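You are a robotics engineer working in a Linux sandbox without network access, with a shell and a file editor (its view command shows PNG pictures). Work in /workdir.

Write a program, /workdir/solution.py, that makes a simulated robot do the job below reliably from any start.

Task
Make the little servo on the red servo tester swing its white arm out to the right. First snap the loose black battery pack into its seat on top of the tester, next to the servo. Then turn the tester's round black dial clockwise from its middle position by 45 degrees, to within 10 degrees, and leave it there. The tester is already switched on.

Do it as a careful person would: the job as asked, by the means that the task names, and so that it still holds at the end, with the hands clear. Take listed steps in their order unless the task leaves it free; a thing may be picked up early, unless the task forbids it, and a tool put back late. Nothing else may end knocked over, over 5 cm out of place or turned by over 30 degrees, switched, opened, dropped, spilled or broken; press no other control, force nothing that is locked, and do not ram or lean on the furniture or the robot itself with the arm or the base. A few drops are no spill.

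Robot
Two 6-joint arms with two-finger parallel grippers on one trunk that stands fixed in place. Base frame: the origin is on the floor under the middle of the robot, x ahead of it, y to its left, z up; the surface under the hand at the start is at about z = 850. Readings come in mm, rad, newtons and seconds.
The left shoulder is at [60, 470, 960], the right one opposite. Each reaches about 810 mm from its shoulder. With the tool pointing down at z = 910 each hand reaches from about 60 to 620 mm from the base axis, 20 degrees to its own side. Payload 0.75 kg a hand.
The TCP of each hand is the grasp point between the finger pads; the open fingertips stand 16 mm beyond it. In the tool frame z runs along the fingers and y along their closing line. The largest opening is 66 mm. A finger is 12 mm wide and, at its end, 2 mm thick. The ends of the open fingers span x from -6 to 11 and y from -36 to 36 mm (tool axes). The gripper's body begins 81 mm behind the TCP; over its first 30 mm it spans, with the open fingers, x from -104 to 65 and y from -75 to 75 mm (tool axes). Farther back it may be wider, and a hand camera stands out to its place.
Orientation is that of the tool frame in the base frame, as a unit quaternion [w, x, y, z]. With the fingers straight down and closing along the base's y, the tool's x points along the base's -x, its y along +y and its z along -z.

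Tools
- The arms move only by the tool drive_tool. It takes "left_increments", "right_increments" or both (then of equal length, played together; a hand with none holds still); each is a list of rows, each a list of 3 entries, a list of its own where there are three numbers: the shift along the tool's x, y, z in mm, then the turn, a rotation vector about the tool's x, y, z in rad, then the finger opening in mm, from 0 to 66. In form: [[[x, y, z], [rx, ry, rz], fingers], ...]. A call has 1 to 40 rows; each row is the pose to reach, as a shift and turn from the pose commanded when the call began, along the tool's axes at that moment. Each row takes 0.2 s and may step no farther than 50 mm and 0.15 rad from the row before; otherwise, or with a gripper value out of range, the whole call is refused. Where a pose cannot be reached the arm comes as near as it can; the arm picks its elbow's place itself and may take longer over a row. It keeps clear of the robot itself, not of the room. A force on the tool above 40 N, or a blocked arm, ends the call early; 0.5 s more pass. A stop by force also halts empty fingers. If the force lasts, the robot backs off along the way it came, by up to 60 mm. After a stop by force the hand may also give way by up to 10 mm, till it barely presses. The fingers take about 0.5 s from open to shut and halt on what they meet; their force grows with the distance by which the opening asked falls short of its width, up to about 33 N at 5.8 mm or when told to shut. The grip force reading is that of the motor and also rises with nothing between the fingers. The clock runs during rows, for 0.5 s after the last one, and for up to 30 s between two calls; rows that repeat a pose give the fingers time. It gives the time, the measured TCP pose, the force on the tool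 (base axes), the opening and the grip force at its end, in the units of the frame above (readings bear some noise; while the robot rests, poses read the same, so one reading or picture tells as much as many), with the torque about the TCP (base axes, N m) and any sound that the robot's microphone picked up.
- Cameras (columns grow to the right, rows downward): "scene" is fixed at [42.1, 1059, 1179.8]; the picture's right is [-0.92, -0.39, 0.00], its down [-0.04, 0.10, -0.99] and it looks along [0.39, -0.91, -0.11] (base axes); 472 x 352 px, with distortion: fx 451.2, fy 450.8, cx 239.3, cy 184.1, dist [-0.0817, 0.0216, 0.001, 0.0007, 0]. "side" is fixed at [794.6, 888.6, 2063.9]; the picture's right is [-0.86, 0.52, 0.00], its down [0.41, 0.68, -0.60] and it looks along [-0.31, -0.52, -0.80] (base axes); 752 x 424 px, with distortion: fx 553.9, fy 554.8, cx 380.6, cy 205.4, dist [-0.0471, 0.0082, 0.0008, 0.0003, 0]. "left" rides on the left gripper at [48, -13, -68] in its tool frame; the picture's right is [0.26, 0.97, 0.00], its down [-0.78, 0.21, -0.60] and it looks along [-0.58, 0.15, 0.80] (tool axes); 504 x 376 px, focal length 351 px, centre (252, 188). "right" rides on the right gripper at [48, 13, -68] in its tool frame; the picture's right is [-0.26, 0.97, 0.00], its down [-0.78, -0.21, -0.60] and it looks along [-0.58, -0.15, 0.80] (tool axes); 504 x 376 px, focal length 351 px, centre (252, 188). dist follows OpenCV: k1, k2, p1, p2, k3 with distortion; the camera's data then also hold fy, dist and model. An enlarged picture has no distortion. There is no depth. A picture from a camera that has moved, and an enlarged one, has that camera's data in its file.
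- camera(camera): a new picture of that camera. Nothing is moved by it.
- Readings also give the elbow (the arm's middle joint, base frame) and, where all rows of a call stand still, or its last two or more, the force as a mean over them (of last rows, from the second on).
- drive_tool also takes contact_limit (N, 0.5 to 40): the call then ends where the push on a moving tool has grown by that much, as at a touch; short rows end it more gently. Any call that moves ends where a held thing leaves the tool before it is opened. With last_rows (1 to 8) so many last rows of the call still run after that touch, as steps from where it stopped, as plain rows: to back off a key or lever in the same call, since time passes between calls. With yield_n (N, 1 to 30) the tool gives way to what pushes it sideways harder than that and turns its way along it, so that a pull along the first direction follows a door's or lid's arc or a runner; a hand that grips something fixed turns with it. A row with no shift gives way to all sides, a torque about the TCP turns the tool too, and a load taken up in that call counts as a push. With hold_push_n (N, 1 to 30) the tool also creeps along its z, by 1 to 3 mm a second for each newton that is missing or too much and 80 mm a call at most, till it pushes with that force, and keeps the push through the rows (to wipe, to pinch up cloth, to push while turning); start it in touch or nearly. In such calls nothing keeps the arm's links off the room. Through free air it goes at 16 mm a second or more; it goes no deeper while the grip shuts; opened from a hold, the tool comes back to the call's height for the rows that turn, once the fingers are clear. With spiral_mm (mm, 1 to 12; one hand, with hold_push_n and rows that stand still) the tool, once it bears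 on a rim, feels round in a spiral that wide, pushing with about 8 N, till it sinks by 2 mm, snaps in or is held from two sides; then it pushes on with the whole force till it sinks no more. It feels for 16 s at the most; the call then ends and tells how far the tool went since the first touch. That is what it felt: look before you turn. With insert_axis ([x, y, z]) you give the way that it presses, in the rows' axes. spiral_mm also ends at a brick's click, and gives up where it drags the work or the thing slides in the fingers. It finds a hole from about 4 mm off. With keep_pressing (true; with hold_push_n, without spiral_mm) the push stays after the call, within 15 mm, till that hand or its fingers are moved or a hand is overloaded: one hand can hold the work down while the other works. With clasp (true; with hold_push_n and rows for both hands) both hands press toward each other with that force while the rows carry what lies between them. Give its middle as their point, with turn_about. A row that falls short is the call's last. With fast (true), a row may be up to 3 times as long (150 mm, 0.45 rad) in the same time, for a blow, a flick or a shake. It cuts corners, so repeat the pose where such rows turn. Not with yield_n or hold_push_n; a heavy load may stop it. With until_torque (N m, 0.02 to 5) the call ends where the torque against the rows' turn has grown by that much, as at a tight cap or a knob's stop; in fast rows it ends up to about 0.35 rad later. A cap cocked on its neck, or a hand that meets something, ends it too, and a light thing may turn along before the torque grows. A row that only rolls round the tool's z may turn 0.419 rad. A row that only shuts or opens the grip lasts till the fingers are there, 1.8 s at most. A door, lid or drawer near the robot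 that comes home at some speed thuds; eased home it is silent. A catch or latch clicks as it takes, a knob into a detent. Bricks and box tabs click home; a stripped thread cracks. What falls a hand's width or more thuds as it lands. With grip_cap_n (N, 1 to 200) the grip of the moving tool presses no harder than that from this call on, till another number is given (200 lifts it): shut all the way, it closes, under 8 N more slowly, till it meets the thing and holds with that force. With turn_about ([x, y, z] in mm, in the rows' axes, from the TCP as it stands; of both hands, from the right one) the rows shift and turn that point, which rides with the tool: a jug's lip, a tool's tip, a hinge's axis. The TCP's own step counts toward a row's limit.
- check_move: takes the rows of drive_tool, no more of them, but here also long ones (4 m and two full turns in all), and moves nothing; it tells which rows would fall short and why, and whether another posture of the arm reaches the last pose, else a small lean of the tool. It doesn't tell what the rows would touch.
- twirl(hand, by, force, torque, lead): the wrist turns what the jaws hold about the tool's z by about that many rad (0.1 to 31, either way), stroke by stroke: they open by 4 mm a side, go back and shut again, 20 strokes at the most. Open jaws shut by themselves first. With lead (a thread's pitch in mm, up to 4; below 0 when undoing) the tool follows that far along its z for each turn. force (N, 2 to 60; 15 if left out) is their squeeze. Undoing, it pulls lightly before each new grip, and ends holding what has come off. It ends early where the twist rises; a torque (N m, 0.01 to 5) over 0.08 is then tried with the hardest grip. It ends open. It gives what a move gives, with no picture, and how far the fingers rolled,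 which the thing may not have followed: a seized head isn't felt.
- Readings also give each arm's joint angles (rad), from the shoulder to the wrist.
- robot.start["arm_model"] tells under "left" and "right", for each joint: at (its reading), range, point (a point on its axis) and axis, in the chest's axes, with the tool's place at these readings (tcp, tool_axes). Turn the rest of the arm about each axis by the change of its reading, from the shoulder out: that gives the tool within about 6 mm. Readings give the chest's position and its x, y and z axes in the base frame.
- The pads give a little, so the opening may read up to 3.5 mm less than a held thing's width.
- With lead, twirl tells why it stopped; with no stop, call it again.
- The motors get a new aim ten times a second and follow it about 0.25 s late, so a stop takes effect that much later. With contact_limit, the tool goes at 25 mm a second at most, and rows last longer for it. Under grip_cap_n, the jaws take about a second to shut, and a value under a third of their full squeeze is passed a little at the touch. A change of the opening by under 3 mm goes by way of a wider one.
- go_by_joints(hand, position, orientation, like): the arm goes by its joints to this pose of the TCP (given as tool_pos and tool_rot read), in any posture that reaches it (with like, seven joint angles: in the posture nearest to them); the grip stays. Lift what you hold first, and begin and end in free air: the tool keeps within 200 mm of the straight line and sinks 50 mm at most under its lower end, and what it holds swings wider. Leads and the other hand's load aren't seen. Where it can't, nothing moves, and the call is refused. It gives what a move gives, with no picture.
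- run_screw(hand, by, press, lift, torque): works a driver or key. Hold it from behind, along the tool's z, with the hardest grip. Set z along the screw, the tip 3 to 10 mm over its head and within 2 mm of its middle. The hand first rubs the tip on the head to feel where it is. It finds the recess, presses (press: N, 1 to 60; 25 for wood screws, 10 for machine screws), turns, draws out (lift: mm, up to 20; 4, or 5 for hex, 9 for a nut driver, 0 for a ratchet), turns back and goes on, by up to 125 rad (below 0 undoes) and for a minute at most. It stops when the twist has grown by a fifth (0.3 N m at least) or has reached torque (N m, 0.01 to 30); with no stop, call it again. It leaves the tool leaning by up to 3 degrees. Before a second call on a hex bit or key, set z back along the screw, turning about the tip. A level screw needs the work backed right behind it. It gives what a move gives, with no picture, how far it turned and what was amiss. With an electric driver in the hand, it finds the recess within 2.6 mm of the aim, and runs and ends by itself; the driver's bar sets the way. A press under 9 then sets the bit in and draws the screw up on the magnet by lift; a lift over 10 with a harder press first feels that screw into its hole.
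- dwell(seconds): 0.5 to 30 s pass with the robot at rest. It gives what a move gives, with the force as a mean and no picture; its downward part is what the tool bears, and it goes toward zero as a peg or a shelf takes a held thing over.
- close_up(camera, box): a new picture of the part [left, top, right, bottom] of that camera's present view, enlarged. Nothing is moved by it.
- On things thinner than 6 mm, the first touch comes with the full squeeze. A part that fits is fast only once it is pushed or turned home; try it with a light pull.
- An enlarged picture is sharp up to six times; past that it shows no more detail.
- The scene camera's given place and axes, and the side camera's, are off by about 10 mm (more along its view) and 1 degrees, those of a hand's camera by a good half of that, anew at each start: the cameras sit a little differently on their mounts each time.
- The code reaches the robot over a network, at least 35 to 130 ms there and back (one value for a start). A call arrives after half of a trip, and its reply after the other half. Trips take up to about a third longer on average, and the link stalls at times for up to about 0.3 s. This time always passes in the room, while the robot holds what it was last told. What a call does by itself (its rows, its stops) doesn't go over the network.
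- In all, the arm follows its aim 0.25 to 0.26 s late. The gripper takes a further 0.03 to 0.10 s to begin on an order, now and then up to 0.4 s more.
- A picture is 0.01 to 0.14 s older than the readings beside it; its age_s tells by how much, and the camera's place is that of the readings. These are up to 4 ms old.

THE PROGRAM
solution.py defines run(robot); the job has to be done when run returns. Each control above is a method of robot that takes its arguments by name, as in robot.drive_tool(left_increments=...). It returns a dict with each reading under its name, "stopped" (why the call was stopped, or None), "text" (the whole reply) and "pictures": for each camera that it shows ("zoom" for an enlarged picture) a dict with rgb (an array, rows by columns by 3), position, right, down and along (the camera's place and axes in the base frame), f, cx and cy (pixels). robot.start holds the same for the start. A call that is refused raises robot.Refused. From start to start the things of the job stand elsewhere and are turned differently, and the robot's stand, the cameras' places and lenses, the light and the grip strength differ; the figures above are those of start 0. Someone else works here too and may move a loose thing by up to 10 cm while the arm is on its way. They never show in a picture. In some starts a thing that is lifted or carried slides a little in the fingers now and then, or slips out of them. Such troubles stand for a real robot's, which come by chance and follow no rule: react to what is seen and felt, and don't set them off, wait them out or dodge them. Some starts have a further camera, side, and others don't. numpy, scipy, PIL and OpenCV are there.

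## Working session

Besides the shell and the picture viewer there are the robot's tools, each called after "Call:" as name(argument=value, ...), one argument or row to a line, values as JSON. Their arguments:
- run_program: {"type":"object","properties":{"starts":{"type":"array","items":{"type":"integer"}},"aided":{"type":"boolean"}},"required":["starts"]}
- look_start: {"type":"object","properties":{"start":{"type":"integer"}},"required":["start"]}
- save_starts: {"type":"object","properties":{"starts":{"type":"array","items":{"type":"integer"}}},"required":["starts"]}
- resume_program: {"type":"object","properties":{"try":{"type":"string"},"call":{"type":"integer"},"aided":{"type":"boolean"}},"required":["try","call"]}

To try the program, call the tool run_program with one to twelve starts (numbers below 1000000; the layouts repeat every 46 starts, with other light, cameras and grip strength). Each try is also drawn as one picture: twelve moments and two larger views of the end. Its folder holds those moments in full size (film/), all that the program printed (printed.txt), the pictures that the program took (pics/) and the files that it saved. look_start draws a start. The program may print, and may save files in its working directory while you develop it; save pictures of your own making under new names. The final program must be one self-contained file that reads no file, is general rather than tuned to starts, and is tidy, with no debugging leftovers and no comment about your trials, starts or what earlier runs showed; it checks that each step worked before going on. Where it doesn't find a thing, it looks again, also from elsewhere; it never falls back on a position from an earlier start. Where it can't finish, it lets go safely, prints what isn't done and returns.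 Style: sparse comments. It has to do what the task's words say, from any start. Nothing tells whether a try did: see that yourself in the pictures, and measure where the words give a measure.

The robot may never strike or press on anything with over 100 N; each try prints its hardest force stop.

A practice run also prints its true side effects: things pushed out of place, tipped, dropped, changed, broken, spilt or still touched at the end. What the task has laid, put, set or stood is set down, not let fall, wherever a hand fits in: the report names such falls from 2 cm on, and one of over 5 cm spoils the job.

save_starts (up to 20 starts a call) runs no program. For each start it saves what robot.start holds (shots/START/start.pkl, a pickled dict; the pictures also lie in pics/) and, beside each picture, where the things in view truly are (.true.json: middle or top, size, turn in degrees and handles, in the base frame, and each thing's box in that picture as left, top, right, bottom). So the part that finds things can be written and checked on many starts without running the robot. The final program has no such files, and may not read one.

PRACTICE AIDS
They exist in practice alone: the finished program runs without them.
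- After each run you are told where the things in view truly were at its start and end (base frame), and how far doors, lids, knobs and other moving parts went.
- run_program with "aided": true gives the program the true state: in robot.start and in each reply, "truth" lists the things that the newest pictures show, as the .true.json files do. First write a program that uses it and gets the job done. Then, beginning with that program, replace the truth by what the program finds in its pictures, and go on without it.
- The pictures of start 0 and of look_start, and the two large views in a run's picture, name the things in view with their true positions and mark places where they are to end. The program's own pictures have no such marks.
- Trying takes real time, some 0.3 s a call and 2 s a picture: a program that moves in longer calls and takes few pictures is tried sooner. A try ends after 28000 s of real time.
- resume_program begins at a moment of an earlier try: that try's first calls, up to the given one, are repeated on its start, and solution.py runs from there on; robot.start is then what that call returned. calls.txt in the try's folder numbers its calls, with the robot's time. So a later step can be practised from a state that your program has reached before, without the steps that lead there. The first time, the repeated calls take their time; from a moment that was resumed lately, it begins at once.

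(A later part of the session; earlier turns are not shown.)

View /workdir/runs/036_start400/film.png

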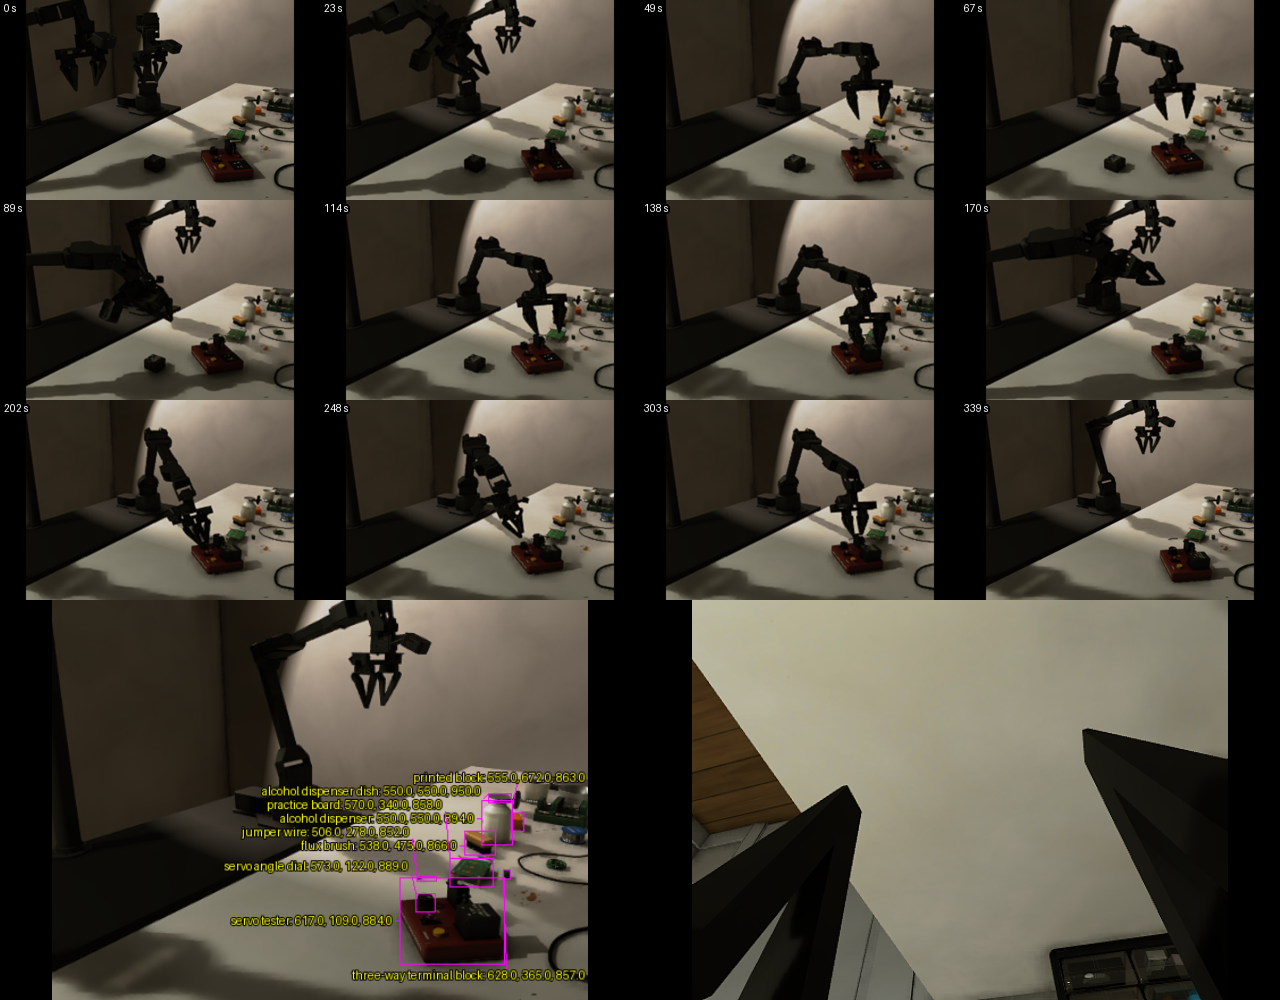

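```bash
cd /workdir; cat > t50.py <<'E'
import glob,sys
import numpy as np
from PIL import Image,ImageDraw
run,lo,hi=sys.argv[1],int(sys.argv[2]),int(sys.argv[3])
W,H=336,250
n=hi-lo+1
sheet=Image.new('RGB',(W*6,H*((n+2)//3)))
for i,s in enumerate(range(lo,hi+1)):
    fs=sorted(glob.glob(f'runs/{run}_start{s}/pics/*.png'))
    z=[f for f in fs if 'zoom' in f]
    k=fs.index(z[-2])
    for j,f in enumerate((fs[k-1],fs[k])):
        a=np.asarray(Image.open(f).convert('RGB').resize((W,H)))
        im=Image.fromarray((255*(a/255.)**.7).astype('uint8'))
        ImageDraw.Draw(im).text((4,4),f'{s} {f.split("/")[-1]}',fill=(0,255,255))
        n=2*i+j
        sheet.paste(im,(W*(n%6),H*(n//6)))
sheet.save('v/final10.png')
E
python3 t50.py 036 400 409; head -c 1500 runs/036_start400/calls.txt; for s in 400 401 402 403 404 405 406 407 408 409; do echo $s $(grep -ci "snap" runs/036_start$s/calls.txt); done
```

```text
1 1.1 s go_by_joints
2 2.2 s go_by_joints
3 7.5 s drive_tool
4 8.3 s go_by_joints
5 14.6 s drive_tool
6 15.4 s go_by_joints
7 23.4 s drive_tool
8 23.5 s camera
9 29.5 s drive_tool
10 29.6 s camera
11 31.2 s close_up
12 40.3 s drive_tool
13 41.1 s go_by_joints
14 48.9 s drive_tool
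15 49.0 s camera
16 51.9 s drive_tool
17 52.0 s camera
18 54.2 s drive_tool
19 56.4 s drive_tool
20 58.4 s drive_tool
21 61.2 s drive_tool
22 62.0 s drive_tool
23 63.2 s drive_tool
24 66.2 s drive_tool
25 67.4 s drive_tool
26 74.5 s drive_tool
27 75.3 s go_by_joints
28 83.6 s drive_tool
29 83.7 s camera
30 87.9 s drive_tool
31 88.0 s camera
32 88.7 s close_up
33 96.7 s drive_tool
34 97.5 s go_by_joints
35 105.5 s drive_tool
36 105.6 s camera
37 108.0 s drive_tool
38 108.1 s camera
39 110.5 s drive_tool
40 110.6 s camera
41 113.8 s drive_tool
42 116.8 s drive_tool
43 116.9 s camera
44 118.9 s drive_tool
45 119.0 s camera
46 120.5 s drive_tool
47 122.6 s drive_tool
48 124.3 s drive_tool
49 126.1 s drive_tool
50 126.2 s camera
51 131.2 s drive_tool
52 131.2 s camera
53 133.4 s drive_tool
54 135.0 s drive_tool
55 138.2 s drive_tool
56 140.2 s drive_tool
57 140.3 s camera
58 142.4 s drive_tool
59 144.0 s drive_tool
60 147.2 s drive_tool
61 148.0 s drive_tool
62 149.2 s drive_tool
63 152.2 s drive_tool
64 153.4 s drive_tool
65 161.5 s drive_tool
66 162.3 s go_by_joints
67 170.3 s drive_tool
68 170.4 s camera
69 171.5 s close_up
70 171.9 s close_up
71 180.1 s drive_tool
72 180.9 s go_by_joints
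73 188.6 s dr400 0
401 0
402 0
403 0
404 0
405 0
406 0
407 0
408 0
409 0
```

View /workdir/v/final10.png

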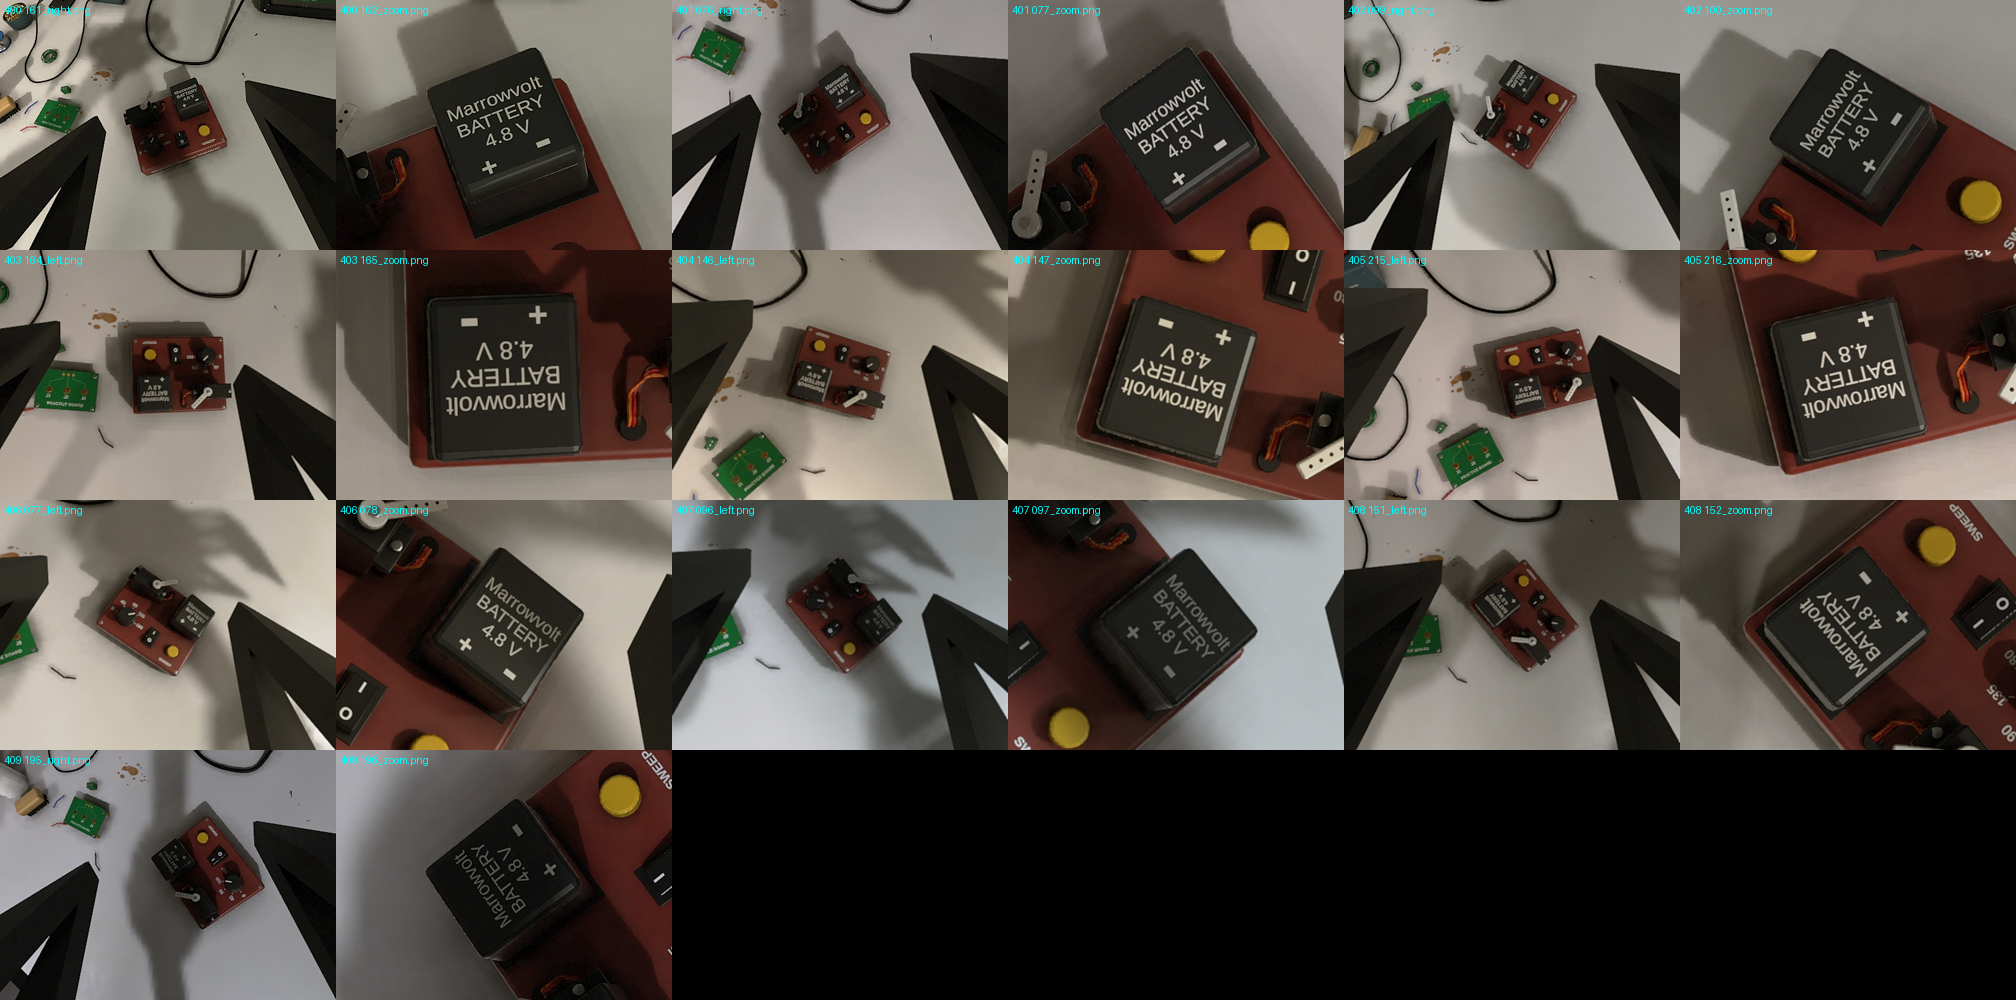

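Call:
run_program(
  starts=[410,411,412,413,414,415,416,417,418,419,420,421],
)

```text
start 410: the program ran to its end; ended at 185 s after 95 calls; force stops 0; side effects: none; picture: runs/037_start410/film.png
truly, at the start (base frame, mm): servo tester middle [576.0, -96.0, 884.0], turned -172.0 degrees; servo angle dial middle [610.0, -67.0, 889.0], turned to -0.0 degrees (shut -90.0, open 90.0); battery pack middle [450.0, -200.0, 865.0], turned -90.0 degrees; jumper wire middle [506.0, 78.0, 852.0], turned 50.0 degrees; sweep button middle [531.0, -74.0, 883.0], slid to -0.0 (shut 0.0, open 3.0); servo horn middle [608.0, -126.0, 921.0], turned to -0.0 degrees (shut -92.0, open 92.0); jumper wire middle [529.0, 201.0, 852.0], turned -55.0 degrees; servo tester switch middle [566.0, -69.0, 882.0], turned to 12.0 degrees (shut -12.0, open 12.0); practice board middle [570.0, 140.0, 858.0], turned -86.0 degrees; flux brush middle [538.0, 275.0, 866.0], turned -32.0 degrees; jumper wire middle [569.0, 229.0, 852.0], turned -15.0 degrees; alcohol dispenser dish middle [550.0, 350.0, 950.0], slid to -0.0 (shut 0.0, open 7.0); three-way terminal block middle [628.0, 165.0, 857.0], turned -62.0 degrees; alcohol dispenser middle [550.0, 350.0, 894.0], turned -90.0 degrees
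truly, at the end (base frame, mm): servo tester middle [574.0, -95.0, 884.0], turned -171.0 degrees; servo angle dial middle [607.0, -65.0, 889.0], turned to 44.4 degrees (shut -90.0, open 90.0); alcohol dispenser dish middle [550.0, 350.0, 950.0], slid to -0.0 (shut 0.0, open 7.0); alcohol dispenser middle [550.0, 350.0, 894.0], turned -90.0 degrees; flux brush middle [538.0, 275.0, 866.0], turned -32.0 degrees
truly, parts that move: servo angle dial turns from -90 (shut) to 90 (open) degrees: -0 at the start, -0 to 44.4 on the way, 44.4 at the end; sweep button slides from 0 (shut) to 3 (open) mm: -0 at the start, -0 to -0 on the way, -0 at the end; servo horn turns from -92 (shut) to 92 (open) degrees: -0 at the start, -0 to 44.2 on the way, 44.2 at the end; servo tester switch turns from -12 (shut) to 12 (open) degrees: 12 at the start, 12 to 12 on the way, 12 at the end; alcohol dispenser dish slides from 0 (shut) to 7 (open) mm: -0 at the start, -0 to -0 on the way, -0 at the end
Done.

start 411: the program ran to its end; ended at 135 s after 61 calls; force stops 0; side effects: none; picture: runs/037_start411/film.png
truly, at the start (base frame, mm): servo tester middle [589.0, -117.0, 884.0], turned 29.0 degrees; servo angle dial middle [567.0, -156.0, 889.0], turned to -0.0 degrees (shut -90.0, open 90.0); jumper wire middle [506.0, 78.0, 852.0], turned 50.0 degrees; battery pack middle [450.0, -200.0, 865.0], turned -90.0 degrees; servo horn middle [548.0, -101.0, 921.0], turned to -0.0 degrees (shut -92.0, open 92.0); jumper wire middle [528.0, 202.0, 852.0], turned -55.0 degrees; practice board middle [570.0, 140.0, 858.0], turned -86.0 degrees; flux brush middle [538.0, 275.0, 866.0], turned -32.0 degrees; jumper wire middle [569.0, 229.0, 852.0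], turned -15.0 degrees; servo tester switch middle [608.0, -139.0, 882.0], turned to 12.0 degrees (shut -12.0, open 12.0); three-way terminal block middle [628.0, 165.0, 857.0], turned -62.0 degrees; alcohol dispenser dish middle [550.0, 350.0, 950.0], slid to -0.0 (shut 0.0, open 7.0); sweep button middle [639.0, -121.0, 883.0], slid to -0.0 (shut 0.0, open 3.0); alcohol dispenser middle [550.0, 350.0, 894.0], turned -90.0 degrees
truly, at the end (base frame, mm): servo tester middle [589.0, -117.0, 884.0], turned 28.0 degrees; servo angle dial middle [567.0, -157.0, 889.0], turned to 47.7 degrees (shut -90.0, open 90.0); alcohol dispenser dish middle [550.0, 350.0, 950.0], slid to -0.0 (shut 0.0, open 7.0); alcohol dispenser middle [550.0, 350.0, 894.0], turned -90.0 degrees; vise crank middle [540.0, 583.0, 886.0], turned to 0.0 degrees (shut 0.0, open 3960.0); printed block middle [555.0, 472.0, 863.0], turned -66.0 degrees; flux brush middle [538.0, 275.0, 866.0], turned -32.0 degrees; vise jaw middle [630.0, 585.0, 885.0], slid to 0.0 (shut 0.0, open 44.0)
truly, parts that move: servo angle dial turns from -90 (shut) to 90 (open) degrees: -0 at the start, -0 to 47.7 on the way, 47.7 at the end; servo horn turns from -92 (shut) to 92 (open) degrees: -0 at the start, -0 to 47.6 on the way, 47.6 at the end; servo tester switch turns from -12 (shut) to 12 (open) degrees: 12 at the start, 12 to 12 on the way, 12 at the end; alcohol dispenser dish slides from 0 (shut) to 7 (open) mm: -0 at the start, -0 to -0 on the way, -0 at the end; sweep button slides from 0 (shut) to 3 (open) mm: -0 at the start, -0 to -0 on the way, -0 at the end; vise crank turns from 0 (shut) to 3960 (open) degrees: 0 at the start, 0 to 0 on the way, 0 at the end; vise jaw slides from 0 (shut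) to 44 (open) mm: 0 at the start, 0 to 0 on the way, 0 at the end; fifth-lowest-row far-left drawer slides from 0 (shut) to 118 (open) mm: 0 at the start, 0 to 0 on the way, 0 at the end
Done.

start 412: the program ran to its end; ended at 363 s after 148 calls; force stops 0; side effects: none; picture: runs/037_start412/film.png
truly, at the start (base frame, mm): servo tester middle [684.0, 153.0, 884.0], turned -163.0 degrees; servo angle dial middle [713.0, 187.0, 889.0], turned to -0.0 degrees (shut -90.0, open 90.0); battery pack middle [500.0, -50.0, 865.0], turned -90.0 degrees; jumper wire middle [556.0, 228.0, 852.0], turned 50.0 degrees; jumper wire middle [579.0, 351.0, 852.0], turned -55.0 degrees; practice board middle [620.0, 290.0, 858.0], turned -86.0 degrees; sweep button middle [636.0, 168.0, 883.0], slid to -0.0 (shut 0.0, open 3.0); flux brush middle [588.0, 425.0, 866.0], turned -32.0 degrees; servo tester switch middle [670.0, 178.0, 882.0], turned to 12.0 degrees (shut -12.0, open 12.0); jumper wire middle [619.0, 379.0, 852.0], turned -15.0 degrees; alcohol dispenser dish middle [600.0, 500.0, 950.0], slid to -0.0 (shut 0.0, open 7.0); three-way terminal block middle [678.0, 315.0, 857.0], turned -62.0 degrees; alcohol dispenser middle [600.0, 500.0, 894.0], turned -90.0 degrees; servo horn middle [721.0, 129.0, 921.0], turned to -0.0 degrees (shut -92.0, open 92.0)
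truly, at the end (base frame, mm): servo tester middle [685.0, 166.0, 884.0], turned -172.0 degrees; servo angle dial middle [719.0, 196.0, 889.0], turned to 46.1 degrees (shut -90.0, open 90.0); alcohol dispenser dish middle [600.0, 500.0, 950.0], slid to -0.0 (shut 0.0, open 7.0); alcohol dispenser middle [600.0, 500.0, 894.0], turned -90.0 degrees; flux brush middle [588.0, 425.0, 866.0], turned -32.0 degrees; jumper wire middle [619.0, 379.0, 852.0], turned -15.0 degrees
truly, parts that move: servo angle dial turns from -90 (shut) to 90 (open) degrees: -0 at the start, -1.3 to 46.2 on the way, 46.1 at the end; sweep button slides from 0 (shut) to 3 (open) mm: -0 at the start, -0 to -0 on the way, -0 at the end; servo tester switch turns from -12 (shut) to 12 (open) degrees: 12 at the start, 12 to 12 on the way, 12 at the end; alcohol dispenser dish slides from 0 (shut) to 7 (open) mm: -0 at the start, -0 to -0 on the way, -0 at the end; servo horn turns from -92 (shut) to 92 (open) degrees: -0 at the start, -1 to 45.8 on the way, 45.8 at the end; soldering station switch turns from -12 (shut) to 12 (open) degrees: -12 at the start, -12 to -12 on the way, -12 at the end; temperature dial turns from -120 (shut) to 120 (open) degrees: -60 at the start, -60 to -60 on the way, -60 at the end; fifth-lowest-row far-left drawer slides from 0 (shut) to 118 (open) mm: 0 at the start, 0 to 0 on the way, 0 at the end
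Done.

start 413: the program ran to its end; ended at 216 s after 106 calls; force stops 2, the hardest at 40 N; side effects: none; picture: runs/037_start413/film.png
truly, at the start (base frame, mm): servo tester middle [506.0, -102.0, 884.0], turned 179.0 degrees; servo angle dial middle [545.0, -79.0, 889.0], turned to -0.0 degrees (shut -90.0, open 90.0); sweep button middle [465.0, -73.0, 883.0], slid to -0.0 (shut 0.0, open 3.0); jumper wire middle [506.0, 78.0, 852.0], turned 50.0 degrees; battery pack middle [450.0, -200.0, 865.0], turned -90.0 degrees; servo tester switch middle [501.0, -74.0, 882.0], turned to 12.0 degrees (shut -12.0, open 12.0); servo horn middle [533.0, -136.0, 921.0], turned to -0.0 degrees (shut -92.0, open 92.0); jumper wire middle [528.0, 202.0, 852.0], turned -55.0 degrees; practice board middle [570.0, 140.0, 858.0], turned -86.0 degrees; flux brush middle [538.0, 275.0, 866.0], turned -32.0 degrees; jumper wire middle [569.0, 229.0, 852.0], turned -15.0 degrees; alcohol dispenser dish middle [550.0, 350.0, 950.0], slid to -0.0 (shut 0.0, open 7.0); three-way terminal block middle [628.0, 165.0, 857.0], turned -62.0 degrees; alcohol dispenser middle [550.0, 350.0, 894.0], turned -90.0 degrees
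truly, at the end (base frame, mm): servo tester middle [507.0, -101.0, 884.0], turned 178.0 degrees; servo angle dial middle [546.0, -78.0, 889.0], turned to 48.3 degrees (shut -90.0, open 90.0); alcohol dispenser dish middle [550.0, 350.0, 950.0], slid to -0.0 (shut 0.0, open 7.0); alcohol dispenser middle [550.0, 350.0, 894.0], turned -90.0 degrees; vise crank middle [540.0, 583.0, 886.0], turned to 0.0 degrees (shut 0.0, open 3960.0); printed block middle [555.0, 472.0, 863.0], turned -66.0 degrees; flux brush middle [538.0, 275.0, 866.0], turned -32.0 degrees; battery pack middle [469.0, -125.0, 896.0], turned 178.0 degrees; vise jaw middle [630.0, 585.0, 885.0], slid to 0.0 (shut 0.0, open 44.0)
truly, parts that move: servo angle dial turns from -90 (shut) to 90 (open) degrees: -0 at the start, -0 to 48.3 on the way, 48.3 at the end; sweep button slides from 0 (shut) to 3 (open) mm: -0 at the start, -0 to -0 on the way, -0 at the end; servo tester switch turns from -12 (shut) to 12 (open) degrees: 12 at the start, 12 to 12 on the way, 12 at the end; servo horn turns from -92 (shut) to 92 (open) degrees: -0 at the start, -0 to 48 on the way, 48 at the end; alcohol dispenser dish slides from 0 (shut) to 7 (open) mm: -0 at the start, -0 to -0 on the way, -0 at the end; vise crank turns from 0 (shut) to 3960 (open) degrees: 0 at the start, 0 to 0 on the way, 0 at the end; vise jaw slides from 0 (shut) to 44 (open) mm: 0 at the start, 0 to 0 on the way, 0 at the end
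Done.

start 414: the program ran to its end; ended at 210 s after 84 calls; force stops 0; side effects: none; picture: runs/037_start414/film.png
truly, at the start (base frame, mm): servo tester middle [557.0, -22.0, 884.0], turned -17.0 degrees; servo angle dial middle [514.0, -34.0, 889.0], turned to -0.0 degrees (shut -90.0, open 90.0); battery pack middle [450.0, -200.0, 865.0], turned -90.0 degrees; scrap cup middle [550.0, 720.0, 880.0], turned -90.0 degrees; vise crank middle [540.0, 583.0, 886.0], turned to 0.0 degrees (shut 0.0, open 3960.0); servo tester switch middle [555.0, -50.0, 882.0], turned to 12.0 degrees (shut -12.0, open 12.0); vise jaw middle [630.0, 585.0, 885.0], slid to 0.0 (shut 0.0, open 44.0); servo horn middle [540.0, 18.0, 921.0], turned to -0.0 degrees (shut -92.0, open 92.0); printed block middle [555.0, 472.0, 863.0], turned -66.0 degrees; sweep button middle [589.0, -61.0, 883.0], slid to -0.0 (shut 0.0, open 3.0); small vise middle [645.0, 585.0, 876.0], turned -90.0 degrees; parts dish middle [645.0, 800.0, 867.0], turned -90.0 degrees; jumper wire middle [506.0, 78.0, 852.0], turned 50.0 degrees; potentiometer middle [696.0, 674.0, 861.0], turned 40.0 degrees; alcohol dispenser dish middle [550.0, 350.0, 950.0], slid to -0.0 (shut 0.0, open 7.0); scale power key middle [538.0, 997.0, 869.0], slid to -0.0 (shut 0.0, open 2.0)
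truly, at the end (base frame, mm): servo tester middle [549.0, -28.0, 884.0], turned -24.0 degrees; servo angle dial middle [504.0, -34.0, 889.0], turned to 45.6 degrees (shut -90.0, open 90.0); alcohol dispenser dish middle [550.0, 350.0, 950.0], slid to -0.0 (shut 0.0, open 7.0); alcohol dispenser middle [550.0, 350.0, 894.0], turned -90.0 degrees; vise crank middle [540.0, 583.0, 886.0], turned to 0.0 degrees (shut 0.0, open 3960.0); printed block middle [555.0, 472.0, 863.0], turned -66.0 degrees; flux brush middle [538.0, 275.0, 866.0], turned -32.0 degrees; vise jaw middle [630.0, 585.0, 885.0], slid to 0.0 (shut 0.0, open 44.0)
truly, parts that move: servo angle dial turns from -90 (shut) to 90 (open) degrees: -0 at the start, -0.1 to 45.7 on the way, 45.6 at the end; vise crank turns from 0 (shut) to 3960 (open) degrees: 0 at the start, 0 to 0 on the way, 0 at the end; servo tester switch turns from -12 (shut) to 12 (open) degrees: 12 at the start, 12 to 12 on the way, 12 at the end; vise jaw slides from 0 (shut) to 44 (open) mm: 0 at the start, 0 to 0 on the way, 0 at the end; servo horn turns from -92 (shut) to 92 (open) degrees: -0 at the start, -0 to 45.3 on the way, 45.3 at the end; sweep button slides from 0 (shut) to 3 (open) mm: -0 at the start, -0 to -0 on the way, -0 at the end; alcohol dispenser dish slides from 0 (shut) to 7 (open) mm: -0 at the start, -0 to -0 on the way, -0 at the end; scale power key slides from 0 (shut) to 2 (open) mm: -0 at the start, -0 to -0 on the way, -0 at the end
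Done.

start 415: the program ran to its end; ended at 298 s after 114 calls; force stops 1, the hardest at 40 N; side effects: none; picture: runs/037_start415/film.png
truly, at the start (base frame, mm): servo tester middle [704.0, 179.0, 884.0], turned -43.0 degrees; servo angle dial middle [660.0, 187.0, 889.0], turned to -0.0 degrees (shut -90.0, open 90.0); jumper wire middle [556.0, 328.0, 852.0], turned 50.0 degrees; battery pack middle [500.0, 50.0, 865.0], turned -90.0 degrees; practice board middle [620.0, 390.0, 858.0], turned -86.0 degrees; jumper wire middle [578.0, 452.0, 852.0], turned -55.0 degrees; servo horn middle [706.0, 223.0, 921.0], turned to -0.0 degrees (shut -92.0, open 92.0); flux brush middle [588.0, 525.0, 866.0], turned -32.0 degrees; servo tester switch middle [689.0, 154.0, 882.0], turned to 12.0 degrees (shut -12.0, open 12.0); three-way terminal block middle [678.0, 415.0, 857.0], turned -62.0 degrees; alcohol dispenser dish middle [600.0, 600.0, 950.0], slid to -0.0 (shut 0.0, open 7.0); sweep button middle [716.0, 130.0, 883.0], slid to -0.0 (shut 0.0, open 3.0); alcohol dispenser middle [600.0, 600.0, 894.0], turned -90.0 degrees
truly, at the end (base frame, mm): servo tester middle [682.0, 195.0, 884.0], turned -42.0 degrees; servo angle dial middle [638.0, 203.0, 889.0], turned to 42.9 degrees (shut -90.0, open 90.0); alcohol dispenser dish middle [600.0, 600.0, 950.0], slid to -0.0 (shut 0.0, open 7.0); flux brush middle [588.0, 525.0, 866.0], turned -32.0 degrees; jumper wire middle [556.0, 328.0, 852.0], turned 50.0 degrees; alcohol dispenser middle [600.0, 600.0, 894.0], turned -90.0 degrees; practice board middle [620.0, 390.0, 858.0], turned -86.0 degrees
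truly, parts that move: servo angle dial turns from -90 (shut) to 90 (open) degrees: -0 at the start, -0.7 to 42.9 on the way, 42.9 at the end; servo horn turns from -92 (shut) to 92 (open) degrees: -0 at the start, -0.5 to 42.7 on the way, 42.7 at the end; servo tester switch turns from -12 (shut) to 12 (open) degrees: 12 at the start, 12 to 12 on the way, 12 at the end; alcohol dispenser dish slides from 0 (shut) to 7 (open) mm: -0 at the start, -0 to -0 on the way, -0 at the end; sweep button slides from 0 (shut) to 3 (open) mm: -0 at the start, -0 to -0 on the way, -0 at the end; fourth-lowest-row far-left drawer slides from 0 (shut) to 118 (open) mm: 0 at the start, 0 to 0 on the way, 0 at the end; second-lowest-row far-left drawer slides from 0 (shut) to 118 (open) mm: 0 at the start, 0 to 0 on the way, 0 at the end; bottom-row far-left drawer slides from 0 (shut) to 118 (open) mm: 0 at the start, 0 to 0 on the way, 0 at the end
Done.

start 416: the program ran to its end; ended at 147 s after 63 calls; force stops 0; side effects: none; picture: runs/037_start416/film.png
truly, at the start (base frame, mm): servo tester middle [634.0, 147.0, 884.0], turned -139.0 degrees; servo angle dial middle [647.0, 190.0, 889.0], turned to -0.0 degrees (shut -90.0, open 90.0); battery pack middle [450.0, 0.0, 865.0], turned -90.0 degrees; jumper wire middle [506.0, 278.0, 852.0], turned 50.0 degrees; jumper wire middle [529.0, 401.0, 852.0], turned -55.0 degrees; practice board middle [570.0, 340.0, 858.0], turned -86.0 degrees; sweep button middle [584.0, 140.0, 883.0], slid to -0.0 (shut 0.0, open 3.0); servo tester switch middle [611.0, 164.0, 882.0], turned to 12.0 degrees (shut -12.0, open 12.0); flux brush middle [538.0, 475.0, 866.0], turned -32.0 degrees; alcohol dispenser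 dish middle [550.0, 550.0, 950.0], slid to -0.0 (shut 0.0, open 7.0); jumper wire middle [569.0, 429.0, 852.0], turned -15.0 degrees; three-way terminal block middle [628.0, 365.0, 857.0], turned -62.0 degrees; servo horn middle [677.0, 140.0, 921.0], turned to -0.0 degrees (shut -92.0, open 92.0); alcohol dispenser middle [550.0, 550.0, 894.0], turned -90.0 degrees
truly, at the end (base frame, mm): servo tester middle [634.0, 148.0, 884.0], turned -139.0 degrees; servo angle dial middle [646.0, 191.0, 889.0], turned to 49.2 degrees (shut -90.0, open 90.0); alcohol dispenser dish middle [550.0, 550.0, 950.0], slid to -0.0 (shut 0.0, open 7.0); flux brush middle [538.0, 475.0, 866.0], turned -32.0 degrees; alcohol dispenser middle [550.0, 550.0, 894.0], turned -90.0 degrees; jumper wire middle [506.0, 278.0, 852.0], turned 50.0 degrees; practice board middle [570.0, 340.0, 858.0], turned -86.0 degrees; printed block middle [555.0, 672.0, 863.0], turned -66.0 degrees; three-way terminal block middle [628.0, 365.0, 857.0], turned -62.0 degrees
truly, parts that move: servo angle dial turns from -90 (shut) to 90 (open) degrees: -0 at the start, -0 to 49.2 on the way, 49.2 at the end; sweep button slides from 0 (shut) to 3 (open) mm: -0 at the start, -0 to -0 on the way, -0 at the end; servo tester switch turns from -12 (shut) to 12 (open) degrees: 12 at the start, 12 to 12 on the way, 12 at the end; alcohol dispenser dish slides from 0 (shut) to 7 (open) mm: -0 at the start, -0 to -0 on the way, -0 at the end; servo horn turns from -92 (shut) to 92 (open) degrees: -0 at the start, -0 to 49 on the way, 49 at the end; gears drawer slides from 0 (shut) to 118 (open) mm: 0 at the start, 0 to 0 on the way, 0 at the end; fifth-lowest-row third-from-left drawer slides from 0 (shut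) to 118 (open) mm: 0 at the start, 0 to 0 on the way, 0 at the end; fourth-lowest-row far-left drawer slides from 0 (shut) to 118 (open) mm: 0 at the start, 0 to 0 on the way, 0 at the end
Done.

start 417: the program ran to its end; ended at 126 s after 60 calls; force stops 0; side effects: none; picture: runs/037_start417/film.png
truly, at the start (base frame, mm): servo tester middle [485.0, -88.0, 884.0], turned 161.0 degrees; servo angle dial middle [529.0, -78.0, 889.0], turned to -0.0 degrees (shut -90.0, open 90.0); sweep button middle [454.0, -48.0, 883.0], slid to -0.0 (shut 0.0, open 3.0); servo tester switch middle [488.0, -60.0, 882.0], turned to 12.0 degrees (shut -12.0, open 12.0); servo horn middle [501.0, -129.0, 921.0], turned to -0.0 degrees (shut -92.0, open 92.0); jumper wire middle [506.0, 28.0, 852.0], turned 50.0 degrees; battery pack middle [450.0, -250.0, 865.0], turned -90.0 degrees; jumper wire middle [529.0, 151.0, 852.0], turned -55.0 degrees; practice board middle [570.0, 90.0, 858.0], turned -86.0 degrees; flux brush middle [538.0, 225.0, 866.0], turned -32.0 degrees; jumper wire middle [569.0, 179.0, 852.0], turned -15.0 degrees; alcohol dispenser dish middle [550.0, 300.0, 950.0], slid to -0.0 (shut 0.0, open 7.0); three-way terminal block middle [628.0, 115.0, 857.0], turned -62.0 degrees; alcohol dispenser middle [550.0, 300.0, 894.0], turned -90.0 degrees
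truly, at the end (base frame, mm): servo tester middle [485.0, -90.0, 884.0], turned 160.0 degrees; servo angle dial middle [529.0, -80.0, 889.0], turned to 44.4 degrees (shut -90.0, open 90.0); alcohol dispenser dish middle [550.0, 300.0, 950.0], slid to -0.0 (shut 0.0, open 7.0); vise crank middle [540.0, 533.0, 886.0], turned to 0.0 degrees (shut 0.0, open 3960.0); printed block middle [555.0, 422.0, 863.0], turned -66.0 degrees; alcohol dispenser middle [550.0, 300.0, 894.0], turned -90.0 degrees; scrap cup middle [550.0, 670.0, 880.0], turned -90.0 degrees; vise jaw middle [630.0, 535.0, 885.0], slid to 0.0 (shut 0.0, open 44.0); flux brush middle [538.0, 225.0, 866.0], turned -32.0 degrees; servo horn middle [496.0, -127.0, 921.0], turned to 44.2 degrees (shut -92.0, open 92.0)
truly, parts that move: servo angle dial turns from -90 (shut) to 90 (open) degrees: -0 at the start, -0 to 44.6 on the way, 44.4 at the end; sweep button slides from 0 (shut) to 3 (open) mm: -0 at the start, -0 to -0 on the way, -0 at the end; servo tester switch turns from -12 (shut) to 12 (open) degrees: 12 at the start, 12 to 12 on the way, 12 at the end; servo horn turns from -92 (shut) to 92 (open) degrees: -0 at the start, -0 to 44.2 on the way, 44.2 at the end; alcohol dispenser dish slides from 0 (shut) to 7 (open) mm: -0 at the start, -0 to -0 on the way, -0 at the end; vise crank turns from 0 (shut) to 3960 (open) degrees: 0 at the start, 0 to 0 on the way, 0 at the end; vise jaw slides from 0 (shut) to 44 (open) mm: 0 at the start, 0 to 0 on the way, 0 at the end
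Done.

start 418: the program ran to its end; ended at 539 s after 230 calls; force stops 0; side effects: none; picture: runs/037_start418/film.png
truly, at the start (base frame, mm): servo tester middle [683.0, 114.0, 884.0], turned -84.0 degrees; servo angle dial middle [655.0, 149.0, 889.0], turned to -0.0 degrees (shut -90.0, open 90.0); battery pack middle [450.0, -100.0, 865.0], turned -90.0 degrees; jumper wire middle [506.0, 178.0, 852.0], turned 50.0 degrees; jumper wire middle [529.0, 301.0, 852.0], turned -55.0 degrees; practice board middle [570.0, 240.0, 858.0], turned -86.0 degrees; flux brush middle [538.0, 375.0, 866.0], turned -32.0 degrees; alcohol dispenser dish middle [550.0, 450.0, 950.0], slid to -0.0 (shut 0.0, open 7.0); jumper wire middle [569.0, 329.0, 852.0], turned -15.0 degrees; alcohol dispenser middle [550.0, 450.0, 894.0], turned -90.0 degrees; three-way terminal block middle [628.0, 265.0, 857.0], turned -62.0 degrees; servo tester switch middle [656.0, 105.0, 882.0], turned to 12.0 degrees (shut -12.0, open 12.0); sweep button middle [660.0, 69.0, 883.0], slid to -0.0 (shut 0.0, open 3.0); servo horn middle [713.0, 145.0, 921.0], turned to -0.0 degrees (shut -92.0, open 92.0); tied wire coil middle [695.0, 368.0, 855.0], turned -50.0 degrees; printed block middle [555.0, 572.0, 863.0], turned -66.0 degrees
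truly, at the end (base frame, mm): servo tester middle [681.0, 101.0, 884.0], turned -89.0 degrees; servo angle dial middle [656.0, 138.0, 889.0], turned to 43.8 degrees (shut -90.0, open 90.0); alcohol dispenser dish middle [550.0, 450.0, 950.0], slid to -0.0 (shut 0.0, open 7.0); alcohol dispenser middle [550.0, 450.0, 894.0], turned -90.0 degrees; flux brush middle [538.0, 375.0, 866.0], turned -32.0 degrees; jumper wire middle [529.0, 301.0, 852.0], turned -55.0 degrees; jumper wire middle [569.0, 329.0, 852.0], turned -15.0 degrees; practice board middle [570.0, 240.0, 858.0], turned -86.0 degrees
truly, parts that move: servo angle dial turns from -90 (shut) to 90 (open) degrees: -0 at the start, -0 to 43.8 on the way, 43.8 at the end; alcohol dispenser dish slides from 0 (shut) to 7 (open) mm: -0 at the start, -0 to -0 on the way, -0 at the end; servo tester switch turns from -12 (shut) to 12 (open) degrees: 12 at the start, 12 to 12 on the way, 12 at the end; sweep button slides from 0 (shut) to 3 (open) mm: -0 at the start, -0 to -0 on the way, -0 at the end; servo horn turns from -92 (shut) to 92 (open) degrees: -0 at the start, -0 to 43.7 on the way, 43.7 at the end; vise crank turns from 0 (shut) to 3960 (open) degrees: 0 at the start, 0 to 0 on the way, 0 at the end; fifth-lowest-row far-left drawer slides from 0 (shut) to 118 (open) mm: 0 at the start, 0 to 0 on the way, 0 at the end; soldering station switch turns from -12 (shut) to 12 (open) degrees: -12 at the start, -12 to -12 on the way, -12 at the end
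Done.

start 419: the program ran to its end; ended at 192 s after 89 calls; force stops 0; side effects: none; picture: runs/037_start419/film.png
truly, at the start (base frame, mm): servo tester middle [512.0, -30.0, 884.0], turned -20.0 degrees; servo angle dial middle [468.0, -40.0, 889.0], turned to -0.0 degrees (shut -90.0, open 90.0); battery pack middle [450.0, -200.0, 865.0], turned -90.0 degrees; servo horn middle [497.0, 11.0, 921.0], turned to -0.0 degrees (shut -92.0, open 92.0); servo tester switch middle [508.0, -58.0, 882.0], turned to 12.0 degrees (shut -12.0, open 12.0); sweep button middle [542.0, -71.0, 883.0], slid to -0.0 (shut 0.0, open 3.0); jumper wire middle [506.0, 78.0, 852.0], turned 50.0 degrees; jumper wire middle [528.0, 202.0, 852.0], turned -55.0 degrees; practice board middle [570.0, 140.0, 858.0], turned -86.0 degrees; flux brush middle [538.0, 275.0, 866.0], turned -32.0 degrees; alcohol dispenser dish middle [550.0, 350.0, 950.0], slid to -0.0 (shut 0.0, open 7.0); jumper wire middle [569.0, 229.0, 852.0], turned -15.0 degrees; alcohol dispenser middle [550.0, 350.0, 894.0], turned -90.0 degrees; three-way terminal block middle [628.0, 165.0, 857.0], turned -62.0 degrees
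truly, at the end (base frame, mm): servo tester middle [512.0, -31.0, 884.0], turned -20.0 degrees; servo angle dial middle [468.0, -41.0, 889.0], turned to 47.7 degrees (shut -90.0, open 90.0); alcohol dispenser dish middle [550.0, 350.0, 950.0], slid to -0.0 (shut 0.0, open 7.0); alcohol dispenser middle [550.0, 350.0, 894.0], turned -90.0 degrees; vise crank middle [540.0, 583.0, 886.0], turned to 0.0 degrees (shut 0.0, open 3960.0); printed block middle [555.0, 472.0, 863.0], turned -66.0 degrees; flux brush middle [538.0, 275.0, 866.0], turned -32.0 degrees; vise jaw middle [630.0, 585.0, 885.0], slid to 0.0 (shut 0.0, open 44.0)
truly, parts that move: servo angle dial turns from -90 (shut) to 90 (open) degrees: -0 at the start, -0 to 47.7 on the way, 47.7 at the end; servo horn turns from -92 (shut) to 92 (open) degrees: -0 at the start, -0 to 47.4 on the way, 47.4 at the end; servo tester switch turns from -12 (shut) to 12 (open) degrees: 12 at the start, 12 to 12 on the way, 12 at the end; sweep button slides from 0 (shut) to 3 (open) mm: -0 at the start, -0 to -0 on the way, -0 at the end; alcohol dispenser dish slides from 0 (shut) to 7 (open) mm: -0 at the start, -0 to -0 on the way, -0 at the end; vise crank turns from 0 (shut) to 3960 (open) degrees: 0 at the start, 0 to 0 on the way, 0 at the end; vise jaw slides from 0 (shut) to 44 (open) mm: 0 at the start, 0 to 0 on the way, 0 at the end
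Done.

start 420: the program ran to its end; ended at 127 s after 61 calls; force stops 0; side effects: none; picture: runs/037_start420/film.png
truly, at the start (base frame, mm): servo tester middle [542.0, 4.0, 884.0], turned -76.0 degrees; servo angle dial middle [510.0, 35.0, 889.0], turned to -0.0 degrees (shut -90.0, open 90.0); battery pack middle [500.0, -150.0, 865.0], turned -90.0 degrees; servo tester switch middle [516.0, -9.0, 882.0], turned to 12.0 degrees (shut -12.0, open 12.0); servo horn middle [568.0, 39.0, 921.0], turned to -0.0 degrees (shut -92.0, open 92.0); sweep button middle [525.0, -43.0, 883.0], slid to -0.0 (shut 0.0, open 3.0); jumper wire middle [556.0, 128.0, 852.0], turned 50.0 degrees; jumper wire middle [578.0, 252.0, 852.0], turned -55.0 degrees; practice board middle [620.0, 190.0, 858.0], turned -86.0 degrees; flux brush middle [588.0, 325.0, 866.0], turned -32.0 degrees
truly, at the end (base frame, mm): servo tester middle [543.0, 6.0, 884.0], turned -80.0 degrees; servo angle dial middle [512.0, 39.0, 889.0], turned to 42.9 degrees (shut -90.0, open 90.0); alcohol dispenser dish middle [600.0, 400.0, 950.0], slid to -0.0 (shut 0.0, open 7.0); alcohol dispenser middle [600.0, 400.0, 894.0], turned -90.0 degrees; flux brush middle [588.0, 325.0, 866.0], turned -32.0 degrees; printed block middle [605.0, 522.0, 863.0], turned -66.0 degrees; vise crank middle [590.0, 633.0, 886.0], turned to 0.0 degrees (shut 0.0, open 3960.0)
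truly, parts that move: servo angle dial turns from -90 (shut) to 90 (open) degrees: -0 at the start, -0 to 42.9 on the way, 42.9 at the end; servo tester switch turns from -12 (shut) to 12 (open) degrees: 12 at the start, 12 to 12 on the way, 12 at the end; servo horn turns from -92 (shut) to 92 (open) degrees: -0 at the start, -0 to 42.4 on the way, 42.4 at the end; sweep button slides from 0 (shut) to 3 (open) mm: -0 at the start, -0 to -0 on the way, -0 at the end; alcohol dispenser dish slides from 0 (shut) to 7 (open) mm: -0 at the start, -0 to -0 on the way, -0 at the end; vise crank turns from 0 (shut) to 3960 (open) degrees: 0 at the start, 0 to 0 on the way, 0 at the end
Done.

start 421: the program ran to its end; ended at 152 s after 72 calls; force stops 0; side effects: none; picture: runs/037_start421/film.png
truly, at the start (base frame, mm): servo tester middle [561.0, 7.0, 884.0], turned -116.0 degrees; servo angle dial middle [556.0, 52.0, 889.0], turned to -0.0 degrees (shut -90.0, open 90.0); battery pack middle [450.0, -150.0, 865.0], turned -90.0 degrees; jumper wire middle [506.0, 128.0, 852.0], turned 50.0 degrees; sweep button middle [517.0, -18.0, 883.0], slid to -0.0 (shut 0.0, open 3.0); servo tester switch middle [533.0, 14.0, 882.0], turned to 12.0 degrees (shut -12.0, open 12.0); jumper wire middle [528.0, 252.0, 852.0], turned -55.0 degrees; practice board middle [570.0, 190.0, 858.0], turned -86.0 degrees; servo horn middle [603.0, 17.0, 921.0], turned to -0.0 degrees (shut -92.0, open 92.0); flux brush middle [538.0, 325.0, 866.0], turned -32.0 degrees; jumper wire middle [569.0, 279.0, 852.0], turned -15.0 degrees; alcohol dispenser dish middle [550.0, 400.0, 950.0], slid to -0.0 (shut 0.0, open 7.0); three-way terminal block middle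 [628.0, 215.0, 857.0], turned -62.0 degrees; alcohol dispenser middle [550.0, 400.0, 894.0], turned -90.0 degrees
truly, at the end (base frame, mm): servo tester middle [561.0, 7.0, 884.0], turned -116.0 degrees; servo angle dial middle [556.0, 52.0, 889.0], turned to 45.4 degrees (shut -90.0, open 90.0); alcohol dispenser dish middle [550.0, 400.0, 950.0], slid to -0.0 (shut 0.0, open 7.0); alcohol dispenser middle [550.0, 400.0, 894.0], turned -90.0 degrees; flux brush middle [538.0, 325.0, 866.0], turned -32.0 degrees; printed block middle [555.0, 522.0, 863.0], turned -66.0 degrees; vise crank middle [540.0, 633.0, 886.0], turned to 0.0 degrees (shut 0.0, open 3960.0)
truly, parts that move: servo angle dial turns from -90 (shut) to 90 (open) degrees: -0 at the start, -0 to 45.5 on the way, 45.4 at the end; sweep button slides from 0 (shut) to 3 (open) mm: -0 at the start, -0 to -0 on the way, -0 at the end; servo tester switch turns from -12 (shut) to 12 (open) degrees: 12 at the start, 12 to 12 on the way, 12 at the end; servo horn turns from -92 (shut) to 92 (open) degrees: -0 at the start, -0 to 45.2 on the way, 45.2 at the end; alcohol dispenser dish slides from 0 (shut) to 7 (open) mm: -0 at the start, -0 to -0 on the way, -0 at the end; vise crank turns from 0 (shut) to 3960 (open) degrees: 0 at the start, 0 to 0 on the way, 0 at the end; boards drawer slides from 0 (shut) to 118 (open) mm: 0 at the start, 0 to 0 on the way, 0 at the end
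Done.
```

```bash
cd /workdir; python3 t50.py 037 410 421
```

```text
(no output)
```

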